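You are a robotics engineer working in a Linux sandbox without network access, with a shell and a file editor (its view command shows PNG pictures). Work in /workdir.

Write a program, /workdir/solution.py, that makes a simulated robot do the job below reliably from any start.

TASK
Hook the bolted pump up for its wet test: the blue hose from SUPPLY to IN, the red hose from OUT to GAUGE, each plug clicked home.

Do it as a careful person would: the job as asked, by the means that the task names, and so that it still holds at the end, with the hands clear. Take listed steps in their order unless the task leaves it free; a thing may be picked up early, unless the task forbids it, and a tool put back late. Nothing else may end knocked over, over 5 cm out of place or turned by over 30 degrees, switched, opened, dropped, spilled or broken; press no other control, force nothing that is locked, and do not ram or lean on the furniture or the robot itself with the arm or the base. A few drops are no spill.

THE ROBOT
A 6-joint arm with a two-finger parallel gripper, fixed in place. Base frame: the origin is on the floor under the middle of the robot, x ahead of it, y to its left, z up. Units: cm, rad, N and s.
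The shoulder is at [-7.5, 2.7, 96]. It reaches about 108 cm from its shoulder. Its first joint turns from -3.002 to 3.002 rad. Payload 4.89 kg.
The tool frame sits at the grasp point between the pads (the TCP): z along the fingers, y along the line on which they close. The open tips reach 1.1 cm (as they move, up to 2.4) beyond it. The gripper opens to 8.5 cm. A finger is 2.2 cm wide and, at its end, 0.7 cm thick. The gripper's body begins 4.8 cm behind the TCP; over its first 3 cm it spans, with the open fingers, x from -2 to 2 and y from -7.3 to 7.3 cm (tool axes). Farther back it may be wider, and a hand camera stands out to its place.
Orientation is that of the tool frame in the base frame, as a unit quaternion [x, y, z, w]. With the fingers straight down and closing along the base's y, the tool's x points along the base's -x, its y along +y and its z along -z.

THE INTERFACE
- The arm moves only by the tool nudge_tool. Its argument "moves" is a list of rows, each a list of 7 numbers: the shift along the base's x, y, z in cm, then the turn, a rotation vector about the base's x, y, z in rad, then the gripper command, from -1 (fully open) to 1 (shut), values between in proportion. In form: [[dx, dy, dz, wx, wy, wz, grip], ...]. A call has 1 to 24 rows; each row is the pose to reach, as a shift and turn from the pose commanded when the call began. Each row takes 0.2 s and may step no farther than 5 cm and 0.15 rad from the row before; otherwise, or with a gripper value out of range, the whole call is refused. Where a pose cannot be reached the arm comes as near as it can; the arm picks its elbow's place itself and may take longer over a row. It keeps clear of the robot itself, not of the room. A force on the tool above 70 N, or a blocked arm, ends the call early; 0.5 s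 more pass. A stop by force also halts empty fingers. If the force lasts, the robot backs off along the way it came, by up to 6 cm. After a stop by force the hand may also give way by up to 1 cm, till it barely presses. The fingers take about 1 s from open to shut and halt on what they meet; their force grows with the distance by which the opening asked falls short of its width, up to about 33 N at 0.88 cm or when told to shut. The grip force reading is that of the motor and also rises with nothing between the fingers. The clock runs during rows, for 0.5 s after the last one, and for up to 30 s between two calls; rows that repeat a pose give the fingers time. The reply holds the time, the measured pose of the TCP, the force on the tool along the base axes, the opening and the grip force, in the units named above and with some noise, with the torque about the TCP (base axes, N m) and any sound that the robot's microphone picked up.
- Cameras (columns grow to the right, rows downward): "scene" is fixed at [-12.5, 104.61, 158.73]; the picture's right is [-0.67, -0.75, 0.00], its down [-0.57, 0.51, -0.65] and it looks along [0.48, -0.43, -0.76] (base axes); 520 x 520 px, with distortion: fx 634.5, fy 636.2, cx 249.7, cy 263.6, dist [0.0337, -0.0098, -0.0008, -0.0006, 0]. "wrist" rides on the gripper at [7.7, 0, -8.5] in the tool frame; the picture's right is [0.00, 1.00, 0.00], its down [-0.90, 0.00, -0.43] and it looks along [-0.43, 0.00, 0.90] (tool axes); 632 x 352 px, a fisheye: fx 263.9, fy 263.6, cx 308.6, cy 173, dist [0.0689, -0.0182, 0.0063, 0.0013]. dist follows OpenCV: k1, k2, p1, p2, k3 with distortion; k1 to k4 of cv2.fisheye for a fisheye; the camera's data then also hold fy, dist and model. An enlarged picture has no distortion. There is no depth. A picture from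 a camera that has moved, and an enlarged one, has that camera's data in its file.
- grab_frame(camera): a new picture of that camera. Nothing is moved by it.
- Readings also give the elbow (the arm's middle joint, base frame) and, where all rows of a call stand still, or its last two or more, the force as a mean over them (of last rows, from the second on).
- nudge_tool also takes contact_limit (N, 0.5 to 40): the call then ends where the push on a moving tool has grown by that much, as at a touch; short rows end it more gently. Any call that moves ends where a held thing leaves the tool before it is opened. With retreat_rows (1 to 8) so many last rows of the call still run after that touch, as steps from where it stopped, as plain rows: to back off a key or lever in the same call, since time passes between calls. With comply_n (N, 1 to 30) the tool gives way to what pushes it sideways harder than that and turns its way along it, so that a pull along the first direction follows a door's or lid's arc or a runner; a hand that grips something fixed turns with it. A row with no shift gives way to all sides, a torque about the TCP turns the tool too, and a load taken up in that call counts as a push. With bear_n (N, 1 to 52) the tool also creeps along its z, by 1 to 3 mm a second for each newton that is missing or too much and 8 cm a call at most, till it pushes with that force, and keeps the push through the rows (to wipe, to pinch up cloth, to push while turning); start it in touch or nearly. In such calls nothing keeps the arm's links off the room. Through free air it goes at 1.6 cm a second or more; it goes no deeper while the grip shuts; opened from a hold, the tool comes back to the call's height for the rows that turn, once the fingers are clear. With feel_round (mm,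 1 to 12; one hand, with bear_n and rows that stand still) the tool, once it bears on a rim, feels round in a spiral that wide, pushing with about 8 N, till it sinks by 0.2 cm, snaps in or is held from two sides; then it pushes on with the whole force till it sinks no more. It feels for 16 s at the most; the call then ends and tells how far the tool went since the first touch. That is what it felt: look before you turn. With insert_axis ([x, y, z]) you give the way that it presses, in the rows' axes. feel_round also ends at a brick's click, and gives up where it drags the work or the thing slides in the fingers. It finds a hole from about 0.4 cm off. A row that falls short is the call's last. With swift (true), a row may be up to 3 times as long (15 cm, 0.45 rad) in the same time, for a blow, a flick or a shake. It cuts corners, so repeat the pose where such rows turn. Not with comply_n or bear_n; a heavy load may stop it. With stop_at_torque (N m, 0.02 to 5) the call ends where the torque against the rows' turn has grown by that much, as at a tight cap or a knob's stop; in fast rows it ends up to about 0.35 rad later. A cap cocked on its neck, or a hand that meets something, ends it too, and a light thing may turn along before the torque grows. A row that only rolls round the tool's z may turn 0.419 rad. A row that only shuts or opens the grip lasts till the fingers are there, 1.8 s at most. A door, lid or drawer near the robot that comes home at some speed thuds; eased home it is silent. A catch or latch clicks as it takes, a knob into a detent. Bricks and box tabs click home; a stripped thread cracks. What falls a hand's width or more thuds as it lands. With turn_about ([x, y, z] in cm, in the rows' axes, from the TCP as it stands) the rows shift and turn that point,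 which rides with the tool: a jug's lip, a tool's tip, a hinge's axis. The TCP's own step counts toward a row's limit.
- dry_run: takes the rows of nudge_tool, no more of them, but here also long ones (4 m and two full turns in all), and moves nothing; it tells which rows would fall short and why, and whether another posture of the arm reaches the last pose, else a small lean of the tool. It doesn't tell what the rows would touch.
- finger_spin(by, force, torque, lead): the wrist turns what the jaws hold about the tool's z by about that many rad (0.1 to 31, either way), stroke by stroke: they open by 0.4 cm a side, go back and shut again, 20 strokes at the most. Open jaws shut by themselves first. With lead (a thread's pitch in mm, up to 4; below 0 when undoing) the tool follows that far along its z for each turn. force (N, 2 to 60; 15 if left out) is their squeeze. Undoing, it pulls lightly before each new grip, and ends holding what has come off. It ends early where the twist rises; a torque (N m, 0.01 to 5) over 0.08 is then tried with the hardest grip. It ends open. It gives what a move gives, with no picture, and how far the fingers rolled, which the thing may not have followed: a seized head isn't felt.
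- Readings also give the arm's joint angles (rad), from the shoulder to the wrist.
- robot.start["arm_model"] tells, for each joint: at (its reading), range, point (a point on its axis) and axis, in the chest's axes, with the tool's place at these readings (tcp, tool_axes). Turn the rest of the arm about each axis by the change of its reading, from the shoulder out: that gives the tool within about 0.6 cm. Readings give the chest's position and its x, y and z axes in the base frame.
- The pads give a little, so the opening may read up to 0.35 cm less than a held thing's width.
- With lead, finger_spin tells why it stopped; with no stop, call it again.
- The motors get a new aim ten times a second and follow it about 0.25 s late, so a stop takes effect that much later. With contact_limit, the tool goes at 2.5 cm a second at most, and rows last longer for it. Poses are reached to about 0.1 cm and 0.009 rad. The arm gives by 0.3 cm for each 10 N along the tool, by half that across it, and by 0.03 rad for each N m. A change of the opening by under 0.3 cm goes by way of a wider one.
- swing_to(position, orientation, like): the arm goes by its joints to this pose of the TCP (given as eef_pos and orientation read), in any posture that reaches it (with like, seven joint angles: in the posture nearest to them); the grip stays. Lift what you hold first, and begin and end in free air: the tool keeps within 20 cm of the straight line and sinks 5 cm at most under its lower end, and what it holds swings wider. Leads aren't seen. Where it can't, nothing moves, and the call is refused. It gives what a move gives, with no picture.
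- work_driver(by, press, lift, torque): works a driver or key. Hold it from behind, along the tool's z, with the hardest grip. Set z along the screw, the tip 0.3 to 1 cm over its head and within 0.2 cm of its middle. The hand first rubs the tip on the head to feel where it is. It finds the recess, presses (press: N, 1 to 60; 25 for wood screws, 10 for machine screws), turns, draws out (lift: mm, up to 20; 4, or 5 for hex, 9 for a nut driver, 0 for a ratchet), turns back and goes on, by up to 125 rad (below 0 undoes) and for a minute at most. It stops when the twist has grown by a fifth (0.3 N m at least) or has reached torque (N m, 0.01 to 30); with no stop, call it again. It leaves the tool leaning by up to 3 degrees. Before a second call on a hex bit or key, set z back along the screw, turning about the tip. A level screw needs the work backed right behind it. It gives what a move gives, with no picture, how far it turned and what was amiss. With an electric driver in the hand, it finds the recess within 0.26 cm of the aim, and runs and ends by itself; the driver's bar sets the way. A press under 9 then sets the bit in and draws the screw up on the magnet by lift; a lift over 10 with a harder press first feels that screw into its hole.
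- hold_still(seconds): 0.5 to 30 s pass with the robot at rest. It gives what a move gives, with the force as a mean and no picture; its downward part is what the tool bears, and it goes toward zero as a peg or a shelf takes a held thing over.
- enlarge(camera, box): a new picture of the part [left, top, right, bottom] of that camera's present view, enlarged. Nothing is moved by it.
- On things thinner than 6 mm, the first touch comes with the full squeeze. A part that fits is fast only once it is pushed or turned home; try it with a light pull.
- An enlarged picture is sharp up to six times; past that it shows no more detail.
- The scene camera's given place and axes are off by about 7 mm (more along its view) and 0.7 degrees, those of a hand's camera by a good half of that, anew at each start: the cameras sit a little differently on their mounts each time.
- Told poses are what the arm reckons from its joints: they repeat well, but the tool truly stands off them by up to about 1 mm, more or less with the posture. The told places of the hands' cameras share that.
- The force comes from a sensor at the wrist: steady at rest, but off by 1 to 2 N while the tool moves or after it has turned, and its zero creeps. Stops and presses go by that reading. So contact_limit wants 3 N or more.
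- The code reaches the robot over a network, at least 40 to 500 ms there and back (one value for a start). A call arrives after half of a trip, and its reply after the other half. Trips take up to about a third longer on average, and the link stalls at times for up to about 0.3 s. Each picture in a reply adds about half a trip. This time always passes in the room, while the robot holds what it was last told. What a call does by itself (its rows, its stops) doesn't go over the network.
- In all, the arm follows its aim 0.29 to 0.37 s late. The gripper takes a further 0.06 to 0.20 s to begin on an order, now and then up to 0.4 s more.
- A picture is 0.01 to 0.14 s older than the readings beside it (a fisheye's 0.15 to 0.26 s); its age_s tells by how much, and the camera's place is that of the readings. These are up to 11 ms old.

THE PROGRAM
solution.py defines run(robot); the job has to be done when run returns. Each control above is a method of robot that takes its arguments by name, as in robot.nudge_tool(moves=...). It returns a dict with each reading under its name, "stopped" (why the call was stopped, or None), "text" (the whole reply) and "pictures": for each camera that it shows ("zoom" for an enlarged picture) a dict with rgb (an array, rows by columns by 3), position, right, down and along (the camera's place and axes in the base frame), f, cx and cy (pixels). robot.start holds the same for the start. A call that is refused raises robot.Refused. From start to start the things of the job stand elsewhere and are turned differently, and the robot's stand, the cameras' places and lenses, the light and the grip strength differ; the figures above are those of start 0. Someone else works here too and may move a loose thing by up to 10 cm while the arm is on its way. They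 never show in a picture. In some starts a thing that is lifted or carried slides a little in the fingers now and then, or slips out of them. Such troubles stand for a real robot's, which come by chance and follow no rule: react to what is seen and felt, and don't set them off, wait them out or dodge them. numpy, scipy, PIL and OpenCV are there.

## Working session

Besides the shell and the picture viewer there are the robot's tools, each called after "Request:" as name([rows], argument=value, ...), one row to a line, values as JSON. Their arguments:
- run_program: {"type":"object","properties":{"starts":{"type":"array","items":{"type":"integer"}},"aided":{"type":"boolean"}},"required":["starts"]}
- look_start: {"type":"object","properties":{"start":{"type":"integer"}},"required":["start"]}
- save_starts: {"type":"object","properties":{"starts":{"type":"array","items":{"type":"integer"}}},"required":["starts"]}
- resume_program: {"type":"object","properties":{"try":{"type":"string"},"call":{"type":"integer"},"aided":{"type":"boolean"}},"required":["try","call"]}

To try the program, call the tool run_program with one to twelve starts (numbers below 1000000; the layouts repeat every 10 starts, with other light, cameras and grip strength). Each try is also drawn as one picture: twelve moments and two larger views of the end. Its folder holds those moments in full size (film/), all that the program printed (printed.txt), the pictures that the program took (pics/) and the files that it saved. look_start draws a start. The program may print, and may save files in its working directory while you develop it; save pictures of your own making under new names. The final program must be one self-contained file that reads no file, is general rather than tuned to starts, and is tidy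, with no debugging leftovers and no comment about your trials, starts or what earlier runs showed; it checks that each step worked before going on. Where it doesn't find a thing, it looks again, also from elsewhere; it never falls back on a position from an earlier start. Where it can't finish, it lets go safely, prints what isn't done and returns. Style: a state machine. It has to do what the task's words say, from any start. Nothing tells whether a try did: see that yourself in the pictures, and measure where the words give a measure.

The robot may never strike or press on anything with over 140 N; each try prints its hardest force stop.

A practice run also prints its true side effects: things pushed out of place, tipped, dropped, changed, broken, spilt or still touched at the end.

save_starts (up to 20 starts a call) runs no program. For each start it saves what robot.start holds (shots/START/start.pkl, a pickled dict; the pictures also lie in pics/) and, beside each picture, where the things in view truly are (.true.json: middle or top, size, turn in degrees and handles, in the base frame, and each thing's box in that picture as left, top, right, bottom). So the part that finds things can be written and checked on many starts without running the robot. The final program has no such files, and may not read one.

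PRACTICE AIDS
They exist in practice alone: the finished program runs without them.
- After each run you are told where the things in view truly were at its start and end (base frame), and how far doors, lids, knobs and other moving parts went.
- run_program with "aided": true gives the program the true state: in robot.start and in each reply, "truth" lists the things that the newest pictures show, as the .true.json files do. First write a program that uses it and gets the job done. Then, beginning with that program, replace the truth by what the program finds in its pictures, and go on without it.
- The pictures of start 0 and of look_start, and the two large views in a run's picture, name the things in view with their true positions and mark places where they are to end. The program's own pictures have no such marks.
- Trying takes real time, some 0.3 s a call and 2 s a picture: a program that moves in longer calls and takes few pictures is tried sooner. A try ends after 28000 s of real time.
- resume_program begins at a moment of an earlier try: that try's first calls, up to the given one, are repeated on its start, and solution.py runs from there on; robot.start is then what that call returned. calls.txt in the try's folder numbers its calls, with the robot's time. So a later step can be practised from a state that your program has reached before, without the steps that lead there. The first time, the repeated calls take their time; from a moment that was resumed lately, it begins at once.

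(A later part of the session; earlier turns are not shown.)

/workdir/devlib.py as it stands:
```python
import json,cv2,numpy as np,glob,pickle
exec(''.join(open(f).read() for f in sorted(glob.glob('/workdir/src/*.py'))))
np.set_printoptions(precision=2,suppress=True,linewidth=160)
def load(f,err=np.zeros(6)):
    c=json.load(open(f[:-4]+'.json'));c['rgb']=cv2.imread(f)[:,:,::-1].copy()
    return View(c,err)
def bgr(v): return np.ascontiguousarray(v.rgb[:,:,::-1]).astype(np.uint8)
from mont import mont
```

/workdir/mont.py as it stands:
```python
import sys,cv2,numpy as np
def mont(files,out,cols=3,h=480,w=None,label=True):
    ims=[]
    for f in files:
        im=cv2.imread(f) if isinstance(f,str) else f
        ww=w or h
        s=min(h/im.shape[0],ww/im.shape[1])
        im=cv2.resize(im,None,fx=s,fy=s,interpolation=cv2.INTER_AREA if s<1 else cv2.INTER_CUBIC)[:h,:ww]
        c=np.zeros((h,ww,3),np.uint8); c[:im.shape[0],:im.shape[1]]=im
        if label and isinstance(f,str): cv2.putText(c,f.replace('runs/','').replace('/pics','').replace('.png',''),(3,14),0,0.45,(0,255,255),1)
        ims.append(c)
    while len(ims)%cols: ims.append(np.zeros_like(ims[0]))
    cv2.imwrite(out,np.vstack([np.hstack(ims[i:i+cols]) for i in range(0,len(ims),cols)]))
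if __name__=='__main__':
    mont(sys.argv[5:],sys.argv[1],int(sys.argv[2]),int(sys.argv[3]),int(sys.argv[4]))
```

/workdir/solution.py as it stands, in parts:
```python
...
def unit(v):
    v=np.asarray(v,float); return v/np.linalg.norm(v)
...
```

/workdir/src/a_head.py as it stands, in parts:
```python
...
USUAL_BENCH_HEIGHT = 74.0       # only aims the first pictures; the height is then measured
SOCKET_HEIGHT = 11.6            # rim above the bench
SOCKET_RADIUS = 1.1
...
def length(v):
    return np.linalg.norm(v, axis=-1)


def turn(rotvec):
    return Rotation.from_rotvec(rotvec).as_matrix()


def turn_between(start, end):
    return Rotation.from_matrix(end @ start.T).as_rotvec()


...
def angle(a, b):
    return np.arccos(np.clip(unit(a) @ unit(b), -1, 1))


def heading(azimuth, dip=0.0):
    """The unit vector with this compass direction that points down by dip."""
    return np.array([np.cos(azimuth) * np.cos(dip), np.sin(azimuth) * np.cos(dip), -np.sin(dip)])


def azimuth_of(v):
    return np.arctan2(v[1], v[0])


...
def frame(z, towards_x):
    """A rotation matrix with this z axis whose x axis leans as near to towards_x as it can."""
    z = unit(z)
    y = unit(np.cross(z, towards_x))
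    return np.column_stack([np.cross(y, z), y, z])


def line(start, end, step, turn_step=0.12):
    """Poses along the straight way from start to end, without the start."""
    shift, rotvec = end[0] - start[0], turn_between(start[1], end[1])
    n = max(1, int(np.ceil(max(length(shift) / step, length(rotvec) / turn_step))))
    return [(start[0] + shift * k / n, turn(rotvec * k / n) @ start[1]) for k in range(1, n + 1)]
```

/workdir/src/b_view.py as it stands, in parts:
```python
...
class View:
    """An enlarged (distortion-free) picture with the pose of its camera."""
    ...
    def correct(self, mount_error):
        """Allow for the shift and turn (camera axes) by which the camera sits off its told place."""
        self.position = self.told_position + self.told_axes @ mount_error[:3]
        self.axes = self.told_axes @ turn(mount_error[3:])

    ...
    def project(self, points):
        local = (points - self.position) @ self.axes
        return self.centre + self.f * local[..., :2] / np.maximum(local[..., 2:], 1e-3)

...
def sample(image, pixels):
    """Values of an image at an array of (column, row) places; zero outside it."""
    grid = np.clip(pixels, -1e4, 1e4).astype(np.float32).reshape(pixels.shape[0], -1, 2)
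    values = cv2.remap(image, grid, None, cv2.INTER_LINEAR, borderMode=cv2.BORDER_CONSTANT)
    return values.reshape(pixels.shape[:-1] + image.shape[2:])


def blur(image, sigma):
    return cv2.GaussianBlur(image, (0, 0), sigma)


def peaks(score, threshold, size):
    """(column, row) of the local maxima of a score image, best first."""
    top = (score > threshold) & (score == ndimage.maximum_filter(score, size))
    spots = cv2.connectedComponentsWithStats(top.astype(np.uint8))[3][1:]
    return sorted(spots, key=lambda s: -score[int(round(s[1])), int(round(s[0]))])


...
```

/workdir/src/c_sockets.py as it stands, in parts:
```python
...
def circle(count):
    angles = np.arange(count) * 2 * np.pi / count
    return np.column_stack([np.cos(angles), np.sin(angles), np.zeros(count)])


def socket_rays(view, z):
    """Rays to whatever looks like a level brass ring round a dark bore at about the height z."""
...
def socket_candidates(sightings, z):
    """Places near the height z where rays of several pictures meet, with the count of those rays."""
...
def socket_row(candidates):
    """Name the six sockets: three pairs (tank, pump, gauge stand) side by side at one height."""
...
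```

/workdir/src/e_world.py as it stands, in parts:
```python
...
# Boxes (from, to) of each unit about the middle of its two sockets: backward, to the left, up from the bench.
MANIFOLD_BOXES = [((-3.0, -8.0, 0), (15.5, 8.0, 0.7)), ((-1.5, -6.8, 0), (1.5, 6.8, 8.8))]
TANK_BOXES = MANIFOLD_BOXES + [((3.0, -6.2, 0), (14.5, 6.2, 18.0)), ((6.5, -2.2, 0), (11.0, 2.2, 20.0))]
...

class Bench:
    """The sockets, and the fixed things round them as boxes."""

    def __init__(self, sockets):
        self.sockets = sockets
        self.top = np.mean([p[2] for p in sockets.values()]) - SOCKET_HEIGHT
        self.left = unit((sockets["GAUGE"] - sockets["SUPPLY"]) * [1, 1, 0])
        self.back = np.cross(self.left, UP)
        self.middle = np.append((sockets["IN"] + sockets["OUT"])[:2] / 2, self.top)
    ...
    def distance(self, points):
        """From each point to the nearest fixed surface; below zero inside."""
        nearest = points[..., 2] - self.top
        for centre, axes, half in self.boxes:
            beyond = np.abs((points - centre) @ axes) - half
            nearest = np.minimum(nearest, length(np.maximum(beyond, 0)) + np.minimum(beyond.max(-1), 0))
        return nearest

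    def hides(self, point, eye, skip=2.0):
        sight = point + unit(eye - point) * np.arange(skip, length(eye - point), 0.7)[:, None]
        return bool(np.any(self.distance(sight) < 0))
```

View /workdir/v/m.png

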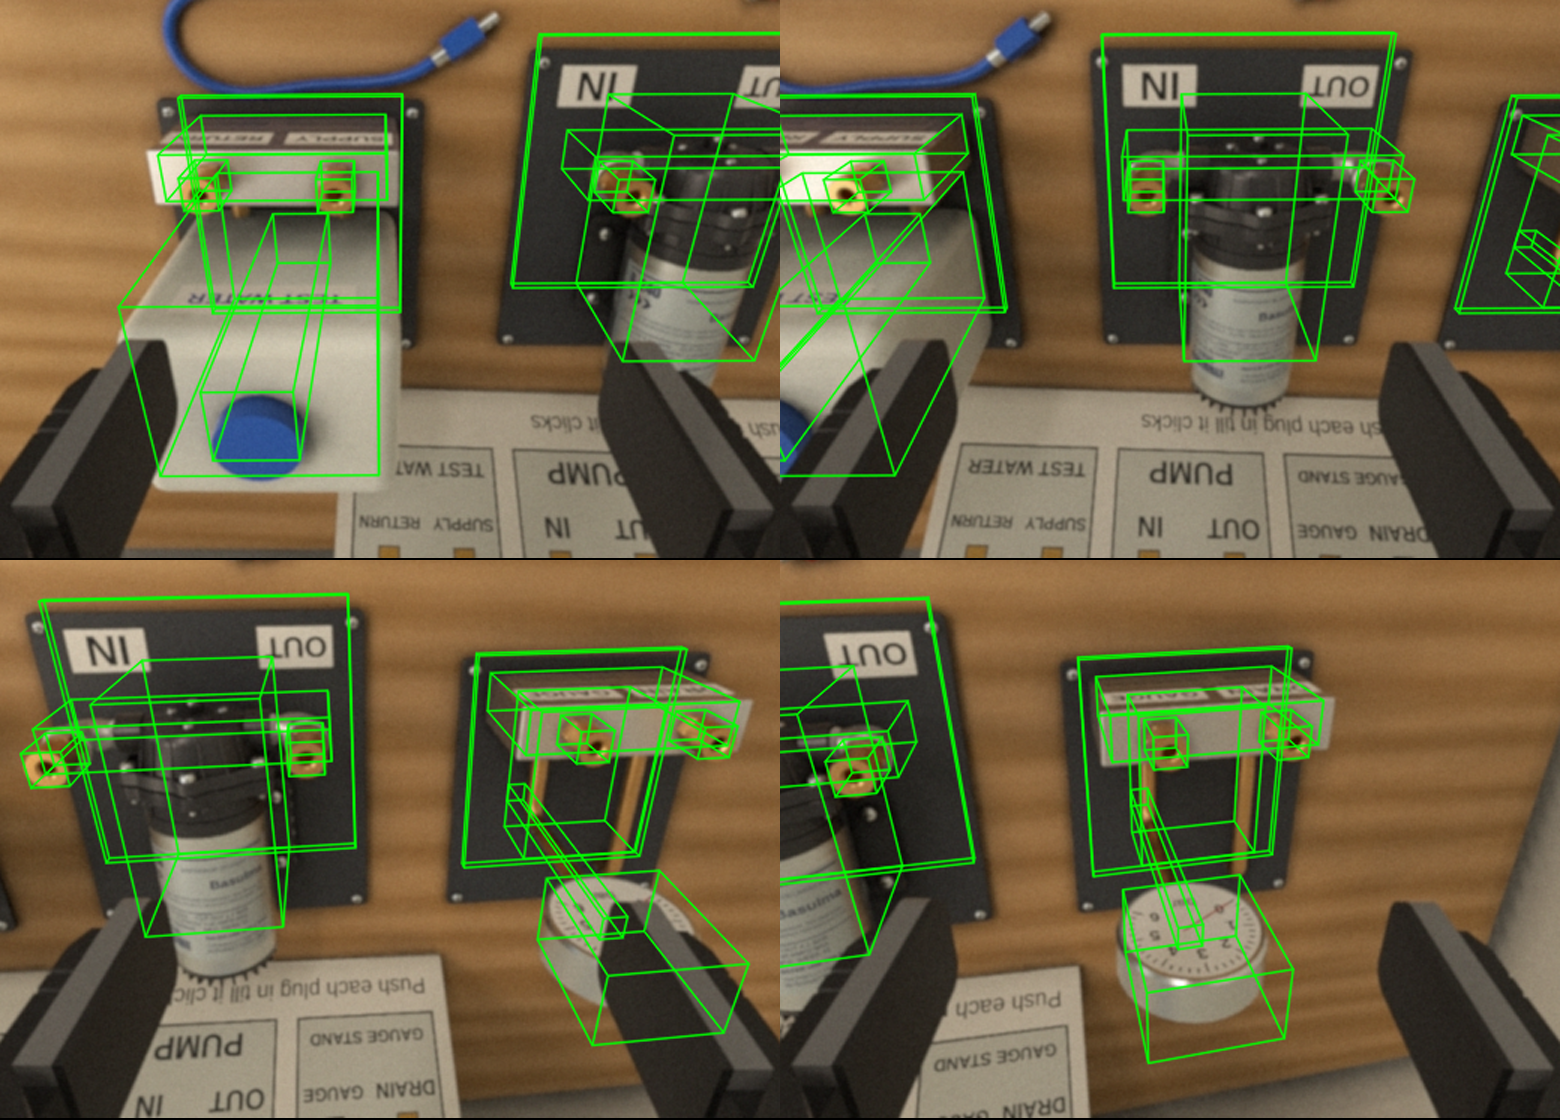

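```bash
cd /workdir; python3 - <<'E'
s=open('src/e_world.py').read()
a=s.index('MANIFOLD_BOXES =');b=s.index('class Bench')
s=s[:a]+'''MANIFOLD_BOXES = [((-2.8, -9.7, 0), (19.5, 9.7, 0.6)), ((-1.6, -7.4, 0), (1.6, 7.4, 8.8))]
TANK_BOXES = MANIFOLD_BOXES + [((3.0, -7.2, 0), (15.5, 7.2, 18.0)), ((7.0, -2.3, 0), (11.6, 2.3, 20.0))]
STAND_BOXES = MANIFOLD_BOXES + [((0.0, -4.5, 0), (14.0, 4.5, 5.0)), ((8.0, -4.5, 0), (9.5, -3.1, 17.0)),
                                ((6.5, -7.5, 15.0), (10.5, -0.1, 22.5))]
PUMP_BOXES = [((-6.2, -11.0, 0), (19.0, 11.0, 0.6)), ((-2.0, -4.5, 0), (17.0, 4.5, 10.0)),
              ((-1.4, -8.3, 3.5), (1.4, 8.3, 9.0))]


'''+s[b:]
s+='''def finger_reach(opening):
    """How far the fingertips stand beyond the TCP."""
    return 2.4 - 1.3 * (max(opening - 1.0, 0.0) / 7.5) ** 2.2


def hand_balls(opening):
    """Rows of x, y, z (tool axes) and radius that cover the hand and its camera."""
    tip, gap = finger_reach(opening), opening / 2
    balls = [(0, 0, z, 4.0) for z in (-10, -13, -16, -19, -22, -26)]
    balls += [(0, y, -6.8, 2.1) for y in (-2, 0, 2)]
    balls += [(-3.8, y, -9.2, 2.0) for y in (-1, 1)]
    balls += [(8.2, 0, -9.6, 2.1), (5.5, 0, -11.3, 1.5)]
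    for side in (-1, 1):
        for x in (-1, 1):
            balls += [(x * (FINGER_HALF_WIDTH - 0.1), side * (gap + y), tip - 0.1, 0.1) for y in (0.1, 0.6)]
            balls += [(x * 0.55, side * (gap + 0.6), tip - z, 0.6) for z in (1.2, 2.4, 3.6)]
        balls += [(0, side * (gap + 1.6), tip - 5.0, 1.5), (0, side * (4.0 + 0.35 * gap), -5.5, 1.7),
                  (0, side * 4.5, -8.0, 1.7)]
    return np.array(balls, float)


class ArmModel:
    """Kinematics of the six joints, in the elbow-up posture."""

    def __init__(self, start):
        model = start["arm_model"]
        points, axes = np.array(model["point"]), np.array(model["axis"])
        self.base = np.array(start["chest position"]) + points[0]
        self.upper, self.fore = (length(np.cross(points[b] - points[a], axes[1])) for a, b in ((1, 3), (3, 4)))
        self.fore_offset, self.offset = (points[[4, 5]] - points[0]) @ axes[1]
        self.link = abs((points[6] - points[5]) @ axes[5])
        self.hand = (np.array(model["tcp"]) - points[5]) @ axes[6]
        self.range = np.delete(np.array(model["range"]), 2, axis=0) + [0.08, -0.08]
        self.range[2, 0] = 0.3                      # not stretched out
        self.range[4] = 0.3, np.pi - 0.3            # nor with the wrist's axes in line

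    def joints(self, pose):
        """The joint angles of a pose; None if it is out of reach."""
        position, axes = pose
        wrist = position - self.hand * axes[:, 2] - self.base
        if length(wrist[:2]) < self.offset + 12:
            return None
        pan = azimuth_of(wrist) - np.arcsin(self.offset / length(wrist[:2]))
        out, side = heading(pan), heading(pan + np.pi / 2)
        link = unit(np.cross(axes[:, 2], side))
        far, high = (wrist - self.link * link) @ out, (wrist - self.link * link)[2]
        bend = (far ** 2 + high ** 2 - self.upper ** 2 - self.fore ** 2) / (2 * self.upper * self.fore)
        if abs(bend) > 1:
            return None
        elbow = np.arccos(bend)
        lift = np.arctan2(far, high) - np.arctan2(self.fore * np.sin(elbow), self.upper + self.fore * bend)
        roll = np.arctan2(link @ axes[:, 1], -link @ axes[:, 0])
        q = np.array([pan, lift, elbow, lift + elbow + np.arctan2(link[2], link @ out),
                      angle(axes[:, 2], side), roll])
        return q if np.all((q > self.range[:, 0]) & (q < self.range[:, 1])) else None

    def chain(self, q):
        """Elbow, the three corners of the wrist, and the tool's axes."""
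        out, side = heading(q[0]), heading(q[0] + np.pi / 2)
        elbow = self.base + self.fore_offset * side + self.upper * (np.sin(q[1]) * out + np.cos(q[1]) * UP)
        first = elbow + self.fore * (np.sin(q[1] + q[2]) * out + np.cos(q[1] + q[2]) * UP)
        second = first + (self.offset - self.fore_offset) * side
        link = heading(q[0], q[1] + q[2] - q[3])
        z = np.cos(q[4]) * side + np.sin(q[4]) * np.cross(side, link)
        x = -np.cos(q[5]) * link - np.sin(q[5]) * np.cross(z, link)
        return elbow, first, second, second + self.link * link, frame(z, x)

    def pose(self, q):
        *_, wrist, axes = self.chain(q)
        return wrist + self.hand * axes[:, 2], axes

    def arm_balls(self, q):
        """Rows of x, y, z and radius that cover the forearm and the wrist."""
        elbow, first, second, wrist, _ = self.chain(q)
        centres = np.vstack([np.linspace(elbow, first, 10),
                             np.linspace(first - 1.5 * unit(second - first), second, 5),
                             np.linspace(second - 2.5 * unit(wrist - second), wrist, 5)])
        return np.column_stack([centres, np.full(len(centres), 4.5)])


'''
open('src/e_world.py','w').write(s)
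s=open('src/c_sockets.py').read()
s+='''def rim_of(view, guess):
    """Where a close picture shows the middle of a socket's rim, with the distance that its size gives."""
    per_cm, half = 50, 2.6
    steps = np.arange(-half, half, 1 / per_cm)
    level = guess + np.stack(np.broadcast_arrays(steps[None, :], steps[:, None], 0.0), axis=-1)
    plan = blur(sample(blur(view.rgb, 0.8), view.project(level)), 1.0)
    ring = np.zeros((2 * per_cm + 1,) * 2, np.uint8)
    cv2.circle(ring, (per_cm, per_cm), round(0.85 * per_cm), 1, round(0.2 * per_cm))
    dimmest = cv2.erode(plan[..., 0], ring)
    spots = peaks((dimmest - blur(plan[..., 0], 0.12 * per_cm)) / (dimmest + 20), 0.15, per_cm)
    if not spots:
        return None
    middle, radius = spots[0] / per_cm, SOCKET_RADIUS
    spokes = circle(120)[:, :2]
    for reach in (0.3, 0.12, 0.06):
        radii = radius + np.arange(-reach, reach, 0.01)
        profiles = sample(plan, (middle + spokes[:, None] * radii[:, None]) * per_cm)
        slope = length(ndimage.gaussian_filter1d(profiles, 1.5, axis=1, order=1, mode="nearest"))
        edge = middle + spokes * radii[slope.argmax(1), None]
        fit = least_squares(lambda c: length(edge - c[:2]) - c[2], [*middle, radius], loss="cauchy", f_scale=0.015)
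        middle, radius = fit.x[:2], fit.x[2]
    if np.mean(np.abs(fit.fun) < 0.025) < 0.6 or abs(radius / SOCKET_RADIUS - 1) > 0.15:
        return None
    seen = guess + np.append(middle - half, 0) - view.position
    return view.position + seen * SOCKET_RADIUS / radius


def adjust(sockets, sightings):
    """Fit the sockets' places and the camera's mounting error to sightings from many wrist angles.

    A sighting is (socket name, view, the rim's middle in that camera's axes).
    """
    def misfit(x):
        places = dict(zip(sockets, x[6:].reshape(-1, 3)))
        errors = [x[:3] / 0.5, x[3:6] / 0.006] + [(places[name] - sockets[name]) / 10 for name in sockets]
        for name, view, local in sightings:
            view.correct(x[:6])
            error = (places[name] - view.position) @ view.axes - local
            errors.append((error - 0.6 * unit(local) * (error @ unit(local))) / 0.05)
        return np.concatenate(errors)

    fit = least_squares(misfit, np.concatenate([np.zeros(6), *sockets.values()]), loss="soft_l1", f_scale=2.0)
    return dict(zip(sockets, fit.x[6:].reshape(-1, 3))), fit.x[:6]


'''
open('src/c_sockets.py','w').write(s)
E
cat > src/f_hand.py <<'E'
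# ---------------------------------------------------------------- moving and looking

class Setback(Exception):
    """A step did not go as planned."""


class Hand:
    """Moves the tool, keeping the arm off the bench's things, and takes pictures with it."""

    def __init__(self, robot):
        self.robot = robot
        self.model = ArmModel(robot.start)
        self.reading = robot.start
        self.aim = self.pose
        self.opening = FULL_OPENING
        self.bench = None
        self.soft = np.zeros((0, 4))        # balls round hoses that stand in the air
        self.mount_error = np.zeros(6)
        self.lens = robot.start["pictures"]["wrist"]
        position, axes = self.pose
        self.eye = (self.lens["position"] - position) @ axes
        self.eye_axes = axes.T @ frame(self.lens["along"], self.lens["right"])

    @property
    def pose(self):
        return np.array(self.reading["eef_pos"], float), Rotation.from_quat(self.reading["orientation"]).as_matrix()

    @property
    def joints(self):
        return np.delete(np.array(self.reading["joint angles"], float), 2)

    @property
    def width(self):
        return self.reading["gripper_width"]

    @property
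    def force(self):
        return np.array(self.reading.get("mean force", self.reading["force"]), float)

    def follow(self, poses, rest=1, **options):
        """Go through the poses, one a row, and rest for some rows.  Returns why it stopped early, if it did."""
        poses = list(poses) + [poses[-1]] * rest
        grip = 1 - 2 * self.opening / FULL_OPENING
        for first in range(0, len(poses), 24):
            batch = poses[first:first + 24]
            rows = [np.concatenate([p - self.aim[0], turn_between(self.aim[1], axes), [grip]]).tolist()
                    for p, axes in batch]
            self.reading = self.robot.nudge_tool(moves=rows, **options)
            self.aim = batch[-1]
            astray = length(self.pose[0] - self.aim[0]) > 1.5 or length(turn_between(self.pose[1], self.aim[1])) > 0.1
            if self.reading["stopped"] or astray:
                self.aim = self.pose
                return self.reading["stopped"] or "the arm fell short"
        return None

    def move(self, pose, step=2.5, rest=1):
        """Straight through free air."""
        stopped = self.follow(line(self.aim, pose, step), rest)
        if stopped:
            raise Setback(f"a move was stopped: {stopped}")

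    def set_opening(self, opening):
        self.opening = opening
        self.follow([self.aim], rest=2)

    def clearance(self, q, opening, soft=True):
        """The least distance from the arm and hand to the fixed things and the hoses in the air."""
        position, axes = self.model.pose(q)
        hand = hand_balls(opening)
        hand[:, :3] = position + hand[:, :3] @ axes.T
        arm = self.model.arm_balls(q)
        balls = np.vstack([hand, arm])
        if self.bench is None:
            room = np.min(balls[:, 2] - balls[:, 3]) - (USUAL_BENCH_HEIGHT + 27)
        else:
            room = np.min(self.bench.distance(balls[:, :3]) - balls[:, 3])
        return min(room, gap_between(hand, arm[:10]) + 1.5, gap_between(balls, self.soft) if soft else np.inf)

    def route(self, goal, margin=2.0):
        """Poses that lead by the joints to the goal's angles, arching over whatever is in the way."""
        start, opening = self.joints, max(self.opening, self.width)
        margin = min(margin, self.clearance(start, opening) - 0.2, self.clearance(goal, opening) - 0.2)
        raised = np.array([0, -1.0, 0, -1.0, 0, 0])
        for first, last in sorted(itertools.product((0, 0.1, 0.2, 0.35), repeat=2), key=sum):
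            corners = [start, start + first * raised, goal + last * raised, goal]
            way = []
            for a, b in zip(corners, corners[1:]):
                probe = [self.model.pose(q) for q in np.linspace(a, b, 7)]
                rows = max(max(length(n[0] - m[0]) / 3.5, length(turn_between(m[1], n[1])) / 0.125)
                           for m, n in zip(probe, probe[1:]))
                way += list(np.linspace(a, b, int(np.ceil(6 * rows)) + 1)[1:])
            if all(self.clearance(q, opening) >= margin for q in way):
                return [self.model.pose(q) for q in way or [goal]]
        return None

    def travel(self, pose, rest=2):
        goal = self.model.joints(pose)
        way = None if goal is None else self.route(goal)
        if way is None:
            raise Setback("no clear way leads there")
        stopped = self.follow(way, rest)
        if stopped:
            raise Setback(f"a move was stopped: {stopped}")

    def picture(self, target, radius):
        """An enlarged picture from the wrist camera of the ball of this radius round the target."""
        position, axes = self.pose
        local = (target - position - axes @ self.eye) @ axes @ self.eye_axes - self.mount_error[:3]
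        lens = self.lens
        matrix = np.array([[lens["f"], 0, lens["cx"]], [0, lens["fy"], lens["cy"]], [0, 0, 1]])
        flat = (local[:2] / max(local[2], 1.0)).reshape(1, 1, 2)
        middle = cv2.fisheye.distortPoints(flat, matrix, np.array(lens["dist"], float)).ravel()
        half = np.clip(lens["f"] * np.arctan(radius / length(local)), 50, 175)
        size = np.array(lens["rgb"].shape[1::-1])
        middle = np.clip(middle, 50, size - 50)
        box = np.concatenate([np.maximum(middle - half, 0), np.minimum(middle + half, size)])
        reply = self.robot.enlarge(camera="wrist", box=[int(round(b)) for b in box])
        return View(reply["pictures"]["zoom"], self.mount_error)

    def face(self, target, azimuth, dip, distance, roll=0.0):
        """Bring the camera as near as it can come to looking at the target from this side.  False if it can't."""
        above_fingers = frame(self.eye_axes @ [0, -0.25, 1], self.eye_axes[:, 0])
        changes = itertools.product((0, -0.25, 0.25, -0.5, 0.5, -0.9, 0.9), (0, -0.15, 0.15, -0.3, 0.3),
                                    (0, 4, 8, 14), (0, -0.4, 0.4, -0.8, 0.8, -1.3, 1.3))
        for round_by, dip_by, back_by, roll_by in sorted(changes, key=lambda c: np.abs(c) @ [1, 1.6, 0.07, 0.4]):
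            sight = heading(azimuth + round_by, dip + dip_by)
            eye = target - (distance + back_by) * sight
            level = heading(azimuth + round_by + np.pi / 2)
            axes = turn(sight * (roll + roll_by)) @ frame(sight, level) @ above_fingers.T
            goal = self.model.joints((eye - axes @ self.eye, axes))
            if goal is None or self.clearance(goal, max(self.opening, self.width)) < 2.0:
                continue
            if self.bench is not None and self.bench.hides(target, eye) or self.route(goal) is None:
                continue
            self.travel(self.model.pose(goal))
            return True
        return False

    def bearing(self, point):
        """The compass direction in which the arm stretches to reach a point."""
        return azimuth_of(point - self.model.base)


def gap_between(balls, others):
    if not len(others):
        return np.inf
    return np.min(length(balls[:, None, :3] - others[:, :3]) - balls[:, None, 3] - others[:, 3])


E
cat > e4.py <<'E'
import pickle
np.set_printoptions(precision=2,suppress=True,linewidth=160)
def run(robot):
    h=Hand(robot)
    c=robot.start['pictures']['scene']
    z=USUAL_BENCH_HEIGHT+SOCKET_HEIGHT
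    C=c['position']+c['along']*(80-c['position'][2])/c['along'][2];C[2]=z
    S=[];row=None
    for dx,dy in [(4,-22),(4,-8),(4,8),(4,22),(10,34),(10,0),(10,-34),(10,-46),(16,15),(16,-15)]:
        T=C+[dx,dy,0]
        if not h.face(T,h.bearing(T)*0.3,1.15,34): print('noface');continue
        v=h.picture(T,30);S+=[(v.position,r) for r in socket_rays(v,z)]
        row=socket_row(socket_candidates(S,z))
        if row: break
    print(dx,dy)
    h.bench=Bench(row);obs=[];log=[]
    for names,(da,dip,dist,roll) in [(SOCKET_NAMES[4:0:-1],(-0.7,0.9,17,-0.3)),(SOCKET_NAMES[1:5],(0.3,1.1,19,-1.3)),(SOCKET_NAMES[4:0:-1],(-0.2,1.1,19,1.3))]:
        for n in names:
            if not h.face(row[n],h.bearing(row[n])+da,dip,dist,roll): print('noface');continue
            v=h.picture(row[n],3);p=rim_of(v,row[n]);log.append((n,v,h.joints))
            if p is not None: obs.append((n,v,(p-v.position)@v.axes))
            else: print('miss',n)
    s,e=adjust(row,obs);print(e[:3],np.degrees(e[3:]),np.array(list(s.values()))[1:5].ravel())
    for n,v,q in log: v.rgb=v.rgb.astype(np.uint8)
    pickle.dump((row,[(n,v.__dict__,q) for n,v,q in log]),open('cal.pkl','wb'))
E
cat src/*.py e4.py > solution.py
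```

```text
(no output)
```

Request:
run_program(starts=[0,7,8,13])

```text
start 0: the program ran to its end; ended at 62 s after 33 calls; force stops 0; side effects: none; picture: runs/005_start0/film.png
truly, at the start (base frame, cm): blue test hose middle [26.5, 46.8, 74.5]; blue hose plug middle [23.0, 57.8, 74.8], turned 7.0 degrees; blue hose plug middle [31.0, 57.5, 74.8], turned 8.0 degrees; red test hose middle [25.3, 88.4, 74.5]; red hose plug middle [23.4, 77.0, 74.8], turned 21.0 degrees; red hose plug middle [31.3, 78.5, 74.8], turned 21.0 degrees
truly, at the end (base frame, cm): blue test hose middle [26.5, 46.8, 74.5]; blue hose plug middle [23.0, 57.8, 74.8], turned 7.0 degrees; blue hose plug middle [31.0, 57.5, 74.8], turned 8.0 degrees; red test hose middle [25.3, 88.4, 74.5]; red hose plug middle [23.4, 77.0, 74.8], turned 21.0 degrees; red hose plug middle [31.3, 78.5, 74.8], turned 21.0 degrees; piston middle [37.0, 12.4, 74.8], turned -90.0 degrees; piston middle [37.0, 7.7, 74.8], turned -90.0 degrees; hook-up chart middle [72.8, 66.6, 87.3], turned -84.0 degrees; valve plate middle [48.7, 5.0, 74.7], turned -90.0 degrees; wobble plate middle [28.0, 6.0, 74.6], turned -90.0 degrees
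4 22
miss OUT
miss IN
miss SUPPLY
miss GAUGE
miss SUPPLY
[-0.6   0.14 -0.32] [-0.06 -0.12 -0.03] [41.06 47.26 84.81 41.04 64.08 84.77 41.07 77.87 84.71 41.09 94.68 84.74]

start 7: the program ran to its end; ended at 53 s after 33 calls; force stops 0; side effects: none; picture: runs/005_start7/film.png
truly, at the start (base frame, cm): blue test hose middle [42.1, 27.8, 74.5]; blue hose plug middle [36.3, 37.4, 74.8], turned 11.0 degrees; blue hose plug middle [44.0, 39.6, 74.8], turned 26.0 degrees; red test hose middle [33.6, 90.3, 74.5]; red hose plug middle [34.2, 78.7, 74.8], turned 33.0 degrees; red hose plug middle [41.6, 81.9, 74.8], turned 34.0 degrees
truly, at the end (base frame, cm): blue test hose middle [42.1, 27.8, 74.5]; blue hose plug middle [36.3, 37.4, 74.8], turned 11.0 degrees; blue hose plug middle [44.0, 39.6, 74.8], turned 26.0 degrees; red test hose middle [33.6, 90.3, 74.5]; red hose plug middle [34.2, 78.7, 74.8], turned 33.0 degrees; red hose plug middle [41.6, 81.9, 74.8], turned 34.0 degrees; piston middle [47.0, 2.4, 74.8], turned -90.0 degrees; piston middle [47.0, -2.3, 74.8], turned -90.0 degrees; valve plate middle [58.7, -5.0, 74.7], turned -90.0 degrees; wobble plate middle [38.0, -4.0, 74.6], turned -90.0 degrees
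4 22
miss OUT
miss SUPPLY
[-0.06  0.14 -1.31] [-0.03 -0.03 -0.01] [50.89 37.28 84.8  50.88 54.1  84.78 50.92 67.9  84.71 50.91 84.71 84.75]

start 8: the program ran to its end; ended at 44 s after 32 calls; force stops 0; side effects: none; picture: runs/005_start8/film.png
truly, at the start (base frame, cm): blue test hose middle [46.6, 28.4, 74.5]; blue hose plug middle [41.4, 38.8, 74.8], turned 16.0 degrees; blue hose plug middle [49.4, 39.7, 74.8], turned 17.0 degrees; red test hose middle [39.2, 82.9, 74.5]; red hose plug middle [41.1, 71.4, 74.8], turned 40.0 degrees; red hose plug middle [48.1, 75.4, 74.8], turned 40.0 degrees
truly, at the end (base frame, cm): blue test hose middle [46.6, 28.4, 74.5]; blue hose plug middle [41.4, 38.8, 74.8], turned 16.0 degrees; blue hose plug middle [49.4, 39.7, 74.8], turned 17.0 degrees; red test hose middle [39.2, 82.9, 74.5]; red hose plug middle [41.1, 71.4, 74.8], turned 40.0 degrees; red hose plug middle [48.1, 75.4, 74.8], turned 40.0 degrees; piston middle [52.0, 2.4, 74.8], turned -90.0 degrees; piston middle [52.0, -2.3, 74.8], turned -90.0 degrees; valve plate middle [63.7, -5.0, 74.7], turned -90.0 degrees; wobble plate middle [43.0, -4.0, 74.6], turned -90.0 degrees
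4 22
miss OUT
miss SUPPLY
[ 0.23  0.28 -0.35] [-0.04  0.05  0.01] [56.   37.34 84.78 56.   54.16 84.77 56.01 67.96 84.71 55.99 84.76 84.77]

start 13: the program ran to its end; ended at 78 s after 39 calls; force stops 0; side effects: none; picture: runs/005_start13/film.png
truly, at the start (base frame, cm): blue test hose middle [31.6, 48.9, 74.5]; blue hose plug middle [23.0, 56.7, 74.8], turned 37.0 degrees; blue hose plug middle [30.1, 60.4, 74.8], turned 38.0 degrees; red test hose middle [29.5, 80.7, 74.5]; red hose plug middle [22.3, 71.6, 74.8], turned -8.0 degrees; red hose plug middle [29.9, 69.1, 74.8], turned -8.0 degrees
truly, at the end (base frame, cm): blue test hose middle [31.6, 48.9, 74.5]; blue hose plug middle [23.0, 56.7, 74.8], turned 37.0 degrees; blue hose plug middle [30.1, 60.4, 74.8], turned 38.0 degrees; red test hose middle [29.5, 80.7, 74.5]; red hose plug middle [22.3, 71.6, 74.8], turned -8.0 degrees; red hose plug middle [29.9, 69.1, 74.8], turned -8.0 degrees; piston middle [37.0, 7.4, 74.8], turned -90.0 degrees; piston middle [37.0, 2.7, 74.8], turned -90.0 degrees; valve plate middle [48.7, 0.0, 74.7], turned -90.0 degrees
10 -34
miss GAUGE
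miss OUT
miss SUPPLY
miss SUPPLY
[ 0.35  0.23 -1.65] [-0.02  0.01  0.  ] [40.94 42.37 84.77 40.92 59.17 84.8  40.93 72.97 84.73 40.92 89.78 84.76]
```

```bash
cd /workdir; sed -i 's/SOCKET_HEIGHT = 11.6 /SOCKET_HEIGHT = 10.8 /' src/a_head.py; cat >> devlib.py <<'E'
def mkview(d):
    v=View.__new__(View);v.__dict__.update(d);v.rgb=v.rgb.astype(np.float32);return v
E
cat > t3.py <<'E'
from devlib import *
ims=[]
for s in (0,7,8,13):
    row,log=pickle.load(open(f'runs/005_start{s}/cal.pkl','rb'));obs=[]
    for n,d,q in log:
        v=mkview(d);v.correct(np.zeros(6));p=rim_of(v,row[n]);im=bgr(v)
        if p is not None:
            obs.append((n,v,(p-v.position)@v.axes))
            for u in v.project(p+circle(24)*SOCKET_RADIUS): cv2.circle(im,tuple(np.round(u).astype(int)),2,(0,255,0),-1)
        if p is None or s==13: ims.append(im)
    so,e=adjust(row,obs);print(s,e,np.array(list(so.values()))[1:5].ravel())
    print(np.array([(so[n]-v.position)@v.axes-l for n,v,l in obs]).T)
mont(ims,'v/m.png',7,220,220)
E
python3 t3.py
```

```text
0 [-0.6   0.14 -0.32 -0.   -0.   -0.  ] [41.06 47.26 84.81 41.04 64.08 84.77 41.07 77.87 84.71 41.09 94.68 84.74]
[[ 0.01 -0.   -0.   -0.   -0.01 -0.   -0.  ]
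 [-0.03  0.    0.    0.    0.03 -0.01  0.  ]
 [ 0.09  0.    0.   -0.02 -0.12  0.02  0.  ]]
7 [-0.06  0.14 -1.31 -0.   -0.   -0.  ] [50.89 37.28 84.8  50.88 54.1  84.78 50.92 67.9  84.71 50.91 84.71 84.75]
[[ 0.    0.    0.01 -0.01  0.01 -0.   -0.01  0.01 -0.   -0.01]
 [-0.03 -0.02  0.    0.01 -0.    0.03  0.03 -0.02  0.01  0.01]
 [ 0.06  0.03  0.   -0.03 -0.06 -0.05 -0.01  0.03 -0.01 -0.02]]
8 [ 0.23  0.28 -0.35 -0.    0.    0.  ] [56.   37.34 84.78 56.   54.16 84.77 56.01 67.96 84.71 55.99 84.76 84.77]
[[-0.01 -0.01  0.02 -0.    0.   -0.01  0.    0.01 -0.01 -0.01]
 [-0.03 -0.01 -0.01 -0.   -0.02  0.    0.03  0.    0.01  0.03]
 [ 0.03  0.06  0.05  0.04  0.03  0.02 -0.06 -0.05 -0.07 -0.07]]
13 [ 0.35  0.23 -1.65 -0.    0.    0.  ] [40.94 42.37 84.77 40.92 59.17 84.8  40.93 72.97 84.73 40.92 89.78 84.76]
[[ 0.02  0.   -0.   -0.   -0.   -0.   -0.   -0.01]
 [-0.01 -0.    0.01 -0.   -0.   -0.01 -0.01  0.03]
 [ 0.    0.   -0.02 -0.02 -0.01 -0.    0.01 -0.02]]
```

View /workdir/v/m.png

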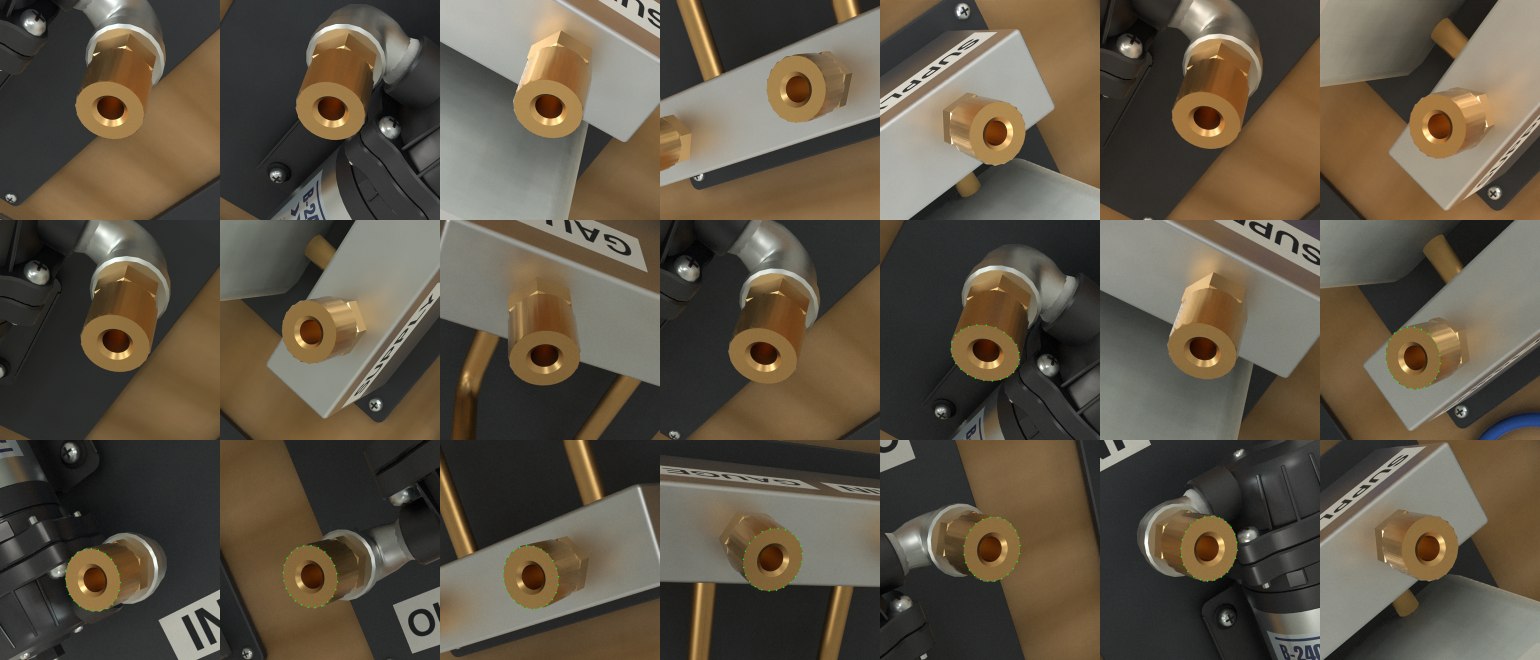

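```bash
cd /workdir; python3 - <<'E'
s=open('src/c_sockets.py').read()
a=s.index("    ring = np.zeros((2 * per_cm + 1,) * 2, np.uint8)\n    cv2.circle(ring, (per_cm, per_cm), round(0.85");b=s.index("    if not spots:")
s=s[:a]+'''    ring = np.zeros((2 * per_cm + 1,) * 2, np.float32)
    cv2.circle(ring, (per_cm, per_cm), round(0.82 * per_cm), 1, round(0.28 * per_cm))
    mean, square = (cv2.filter2D(plan ** power, -1, ring / ring.sum()) for power in (1, 2))
    unevenness = np.sqrt(np.maximum(square - mean ** 2, 0).sum(-1))
    spots = peaks((mean - blur(plan, 0.15 * per_cm))[..., 1] / (unevenness + 6), 1.0, per_cm)
'''+s[b:]
s=s.replace("for reach in (0.3, 0.12, 0.06):","for reach in (0.2, 0.1, 0.06):")
open('src/c_sockets.py','w').write(s)
s=open('e4.py').read()
s=s.replace("(-0.7,0.9,17,-0.3)","(-0.7,0.9,14,-0.3)").replace("(0.3,1.1,19,-1.3)","(0.3,1.1,32,-1.3)")
open('e4.py','w').write(s)
E
python3 t3.py | grep -v '^ \?\['; cat src/*.py e4.py > solution.py
```

```text
0 [-0.6   0.15 -0.35 -0.   -0.   -0.  ] [41.04 47.25 84.81 41.04 64.07 84.81 41.07 77.84 84.76 41.07 94.67 84.78]
7 [-0.06  0.15 -1.33 -0.   -0.   -0.  ] [50.88 37.28 84.81 50.87 54.1  84.8  50.91 67.87 84.77 50.91 84.7  84.77]
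8 [ 0.23  0.27 -0.35 -0.    0.    0.  ] [56.   37.34 84.79 56.   54.16 84.77 56.   67.95 84.75 55.99 84.76 84.77]
13 [ 0.35  0.25 -1.75 -0.    0.   -0.  ] [40.92 42.33 84.87 40.9  59.15 84.88 40.91 72.92 84.84 40.91 89.72 84.87]
```

Request:
run_program(starts=[1,6])

```text
start 1: the program ran to its end; ended at 56 s after 34 calls; force stops 0; side effects: none; picture: runs/006_start1/film.png
truly, at the start (base frame, cm): blue test hose middle [34.0, 33.1, 74.5]; blue hose plug middle [27.3, 40.8, 74.8], turned 48.0 degrees; blue hose plug middle [33.8, 45.5, 74.8], turned 50.0 degrees; red test hose middle [22.1, 74.0, 74.5]; red hose plug middle [22.8, 62.5, 74.8], turned 34.0 degrees; red hose plug middle [30.1, 65.7, 74.8], turned 34.0 degrees
truly, at the end (base frame, cm): blue test hose middle [34.0, 33.1, 74.5]; blue hose plug middle [27.3, 40.8, 74.8], turned 48.0 degrees; blue hose plug middle [33.8, 45.5, 74.8], turned 50.0 degrees; red test hose middle [22.1, 74.0, 74.5]; red hose plug middle [22.8, 62.5, 74.8], turned 34.0 degrees; red hose plug middle [30.1, 65.7, 74.8], turned 34.0 degrees; piston middle [37.0, 2.4, 74.8], turned -90.0 degrees; piston middle [37.0, -2.3, 74.8], turned -90.0 degrees; valve plate middle [48.7, -5.0, 74.7], turned -90.0 degrees; wobble plate middle [28.0, -4.0, 74.6], turned -90.0 degrees; hook-up chart middle [74.7, 57.4, 87.3], turned -92.0 degrees
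10 34
miss GAUGE
[-0.21 -0.14  0.22] [-0.22 -0.08 -0.01] [40.98 37.24 84.76 40.95 54.04 84.83 41.   67.81 84.75 40.99 84.71 84.63]

start 6: the program ran to its end; ended at 56 s after 32 calls; force stops 0; side effects: none; picture: runs/006_start6/film.png
truly, at the start (base frame, cm): blue test hose middle [37.1, 47.8, 74.5]; blue hose plug middle [31.5, 57.9, 74.8], turned 19.0 degrees; blue hose plug middle [39.4, 59.2, 74.8], turned 20.0 degrees; red test hose middle [36.2, 90.7, 74.5]; red hose plug middle [36.6, 79.1, 74.8], turned 32.0 degrees; red hose plug middle [44.0, 82.1, 74.8], turned 32.0 degrees; piston middle [47.0, 2.4, 74.8], turned -90.0 degrees
truly, at the end (base frame, cm): blue test hose middle [37.1, 47.8, 74.5]; blue hose plug middle [31.5, 57.9, 74.8], turned 19.0 degrees; blue hose plug middle [39.4, 59.2, 74.8], turned 20.0 degrees; red test hose middle [36.2, 90.7, 74.5]; red hose plug middle [36.6, 79.1, 74.8], turned 32.0 degrees; red hose plug middle [44.0, 82.1, 74.8], turned 32.0 degrees; piston middle [47.0, 2.4, 74.8], turned -90.0 degrees; piston middle [47.0, -2.3, 74.8], turned -90.0 degrees; valve plate middle [58.7, -5.0, 74.7], turned -90.0 degrees; wobble plate middle [38.0, -4.0, 74.6], turned -90.0 degrees
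4 22
[-0.28 -0.28  0.36] [0.12 0.07 0.06] [51.03 37.37 84.64 51.01 54.21 84.68 51.01 67.97 84.62 51.01 84.81 84.6 ]
```

```bash
cd /workdir; cat > t4.py <<'E'
from devlib import *
for s in (1,6):
    row,log=pickle.load(open(f'runs/006_start{s}/cal.pkl','rb'));obs=[]
    for n,d,q in log:
        v=mkview(d);v.correct(np.zeros(6));p=rim_of(v,row[n])
        if p is not None: obs.append((n,v,(p-v.position)@v.axes))
    for R in (1.0,1.03,1.04,1.05,1.06,1.07,1.1,1.12):
        o=[(n,v,l*R/SOCKET_RADIUS) for n,v,l in obs]
        so,e=adjust(row,o);r=np.array([(so[n]-v.position)@v.axes-l for n,v,l in o])
        print(s,R,len(o),e[:3],np.degrees(e[3:]),so['IN'],10*np.sqrt((r**2).mean(0)))
E
python3 t4.py
```

```text
1 1.0 11 [-0.3  -0.48  1.87] [-0.08  0.14  0.02] [40.87 53.97 85.  ] [0.15 0.9  4.35]
1 1.03 11 [-0.28 -0.38  1.39] [-0.15  0.08  0.01] [40.89 53.99 84.96] [0.13 0.51 2.29]
1 1.04 11 [-0.27 -0.35  1.22] [-0.17  0.07  0.  ] [40.9  53.99 84.95] [0.12 0.37 1.66]
1 1.05 11 [-0.27 -0.31  1.05] [-0.18  0.05  0.  ] [40.91 53.99 84.94] [0.11 0.22 1.07]
1 1.06 11 [-0.26 -0.28  0.87] [-0.19  0.03  0.  ] [40.91 54.   84.93] [0.1  0.12 0.62]
1 1.07 11 [-0.25 -0.24  0.7 ] [-0.2   0.01  0.  ] [40.92 54.   84.91] [0.09 0.18 0.69]
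1 1.1 11 [-0.21 -0.14  0.22] [-0.22 -0.08 -0.01] [40.95 54.04 84.83] [0.08 0.61 2.44]
1 1.12 11 [-0.18 -0.08 -0.06] [-0.25 -0.15 -0.03] [40.98 54.07 84.76] [0.1  0.88 3.83]
6 1.0 12 [-0.33 -0.57  2.  ] [0.38 0.22 0.02] [50.97 54.17 84.86] [0.17 0.93 4.67]
6 1.03 12 [-0.32 -0.49  1.55] [0.29 0.18 0.02] [50.99 54.18 84.81] [0.14 0.57 2.47]
6 1.04 12 [-0.32 -0.46  1.39] [0.27 0.16 0.02] [50.99 54.18 84.8 ] [0.13 0.44 1.79]
6 1.05 12 [-0.31 -0.43  1.22] [0.24 0.15 0.03] [51.   54.18 84.78] [0.13 0.3  1.14]
6 1.06 12 [-0.31 -0.4   1.05] [0.22 0.13 0.04] [51.   54.18 84.77] [0.12 0.17 0.59]
6 1.07 12 [-0.3  -0.37  0.87] [0.19 0.12 0.05] [51.   54.19 84.75] [0.12 0.12 0.53]
6 1.1 12 [-0.28 -0.28  0.36] [0.12 0.07 0.06] [51.01 54.21 84.68] [0.13 0.5  2.34]
6 1.12 12 [-0.27 -0.23  0.07] [0.08 0.02 0.05] [51.03 54.22 84.63] [0.15 0.74 3.75]
```

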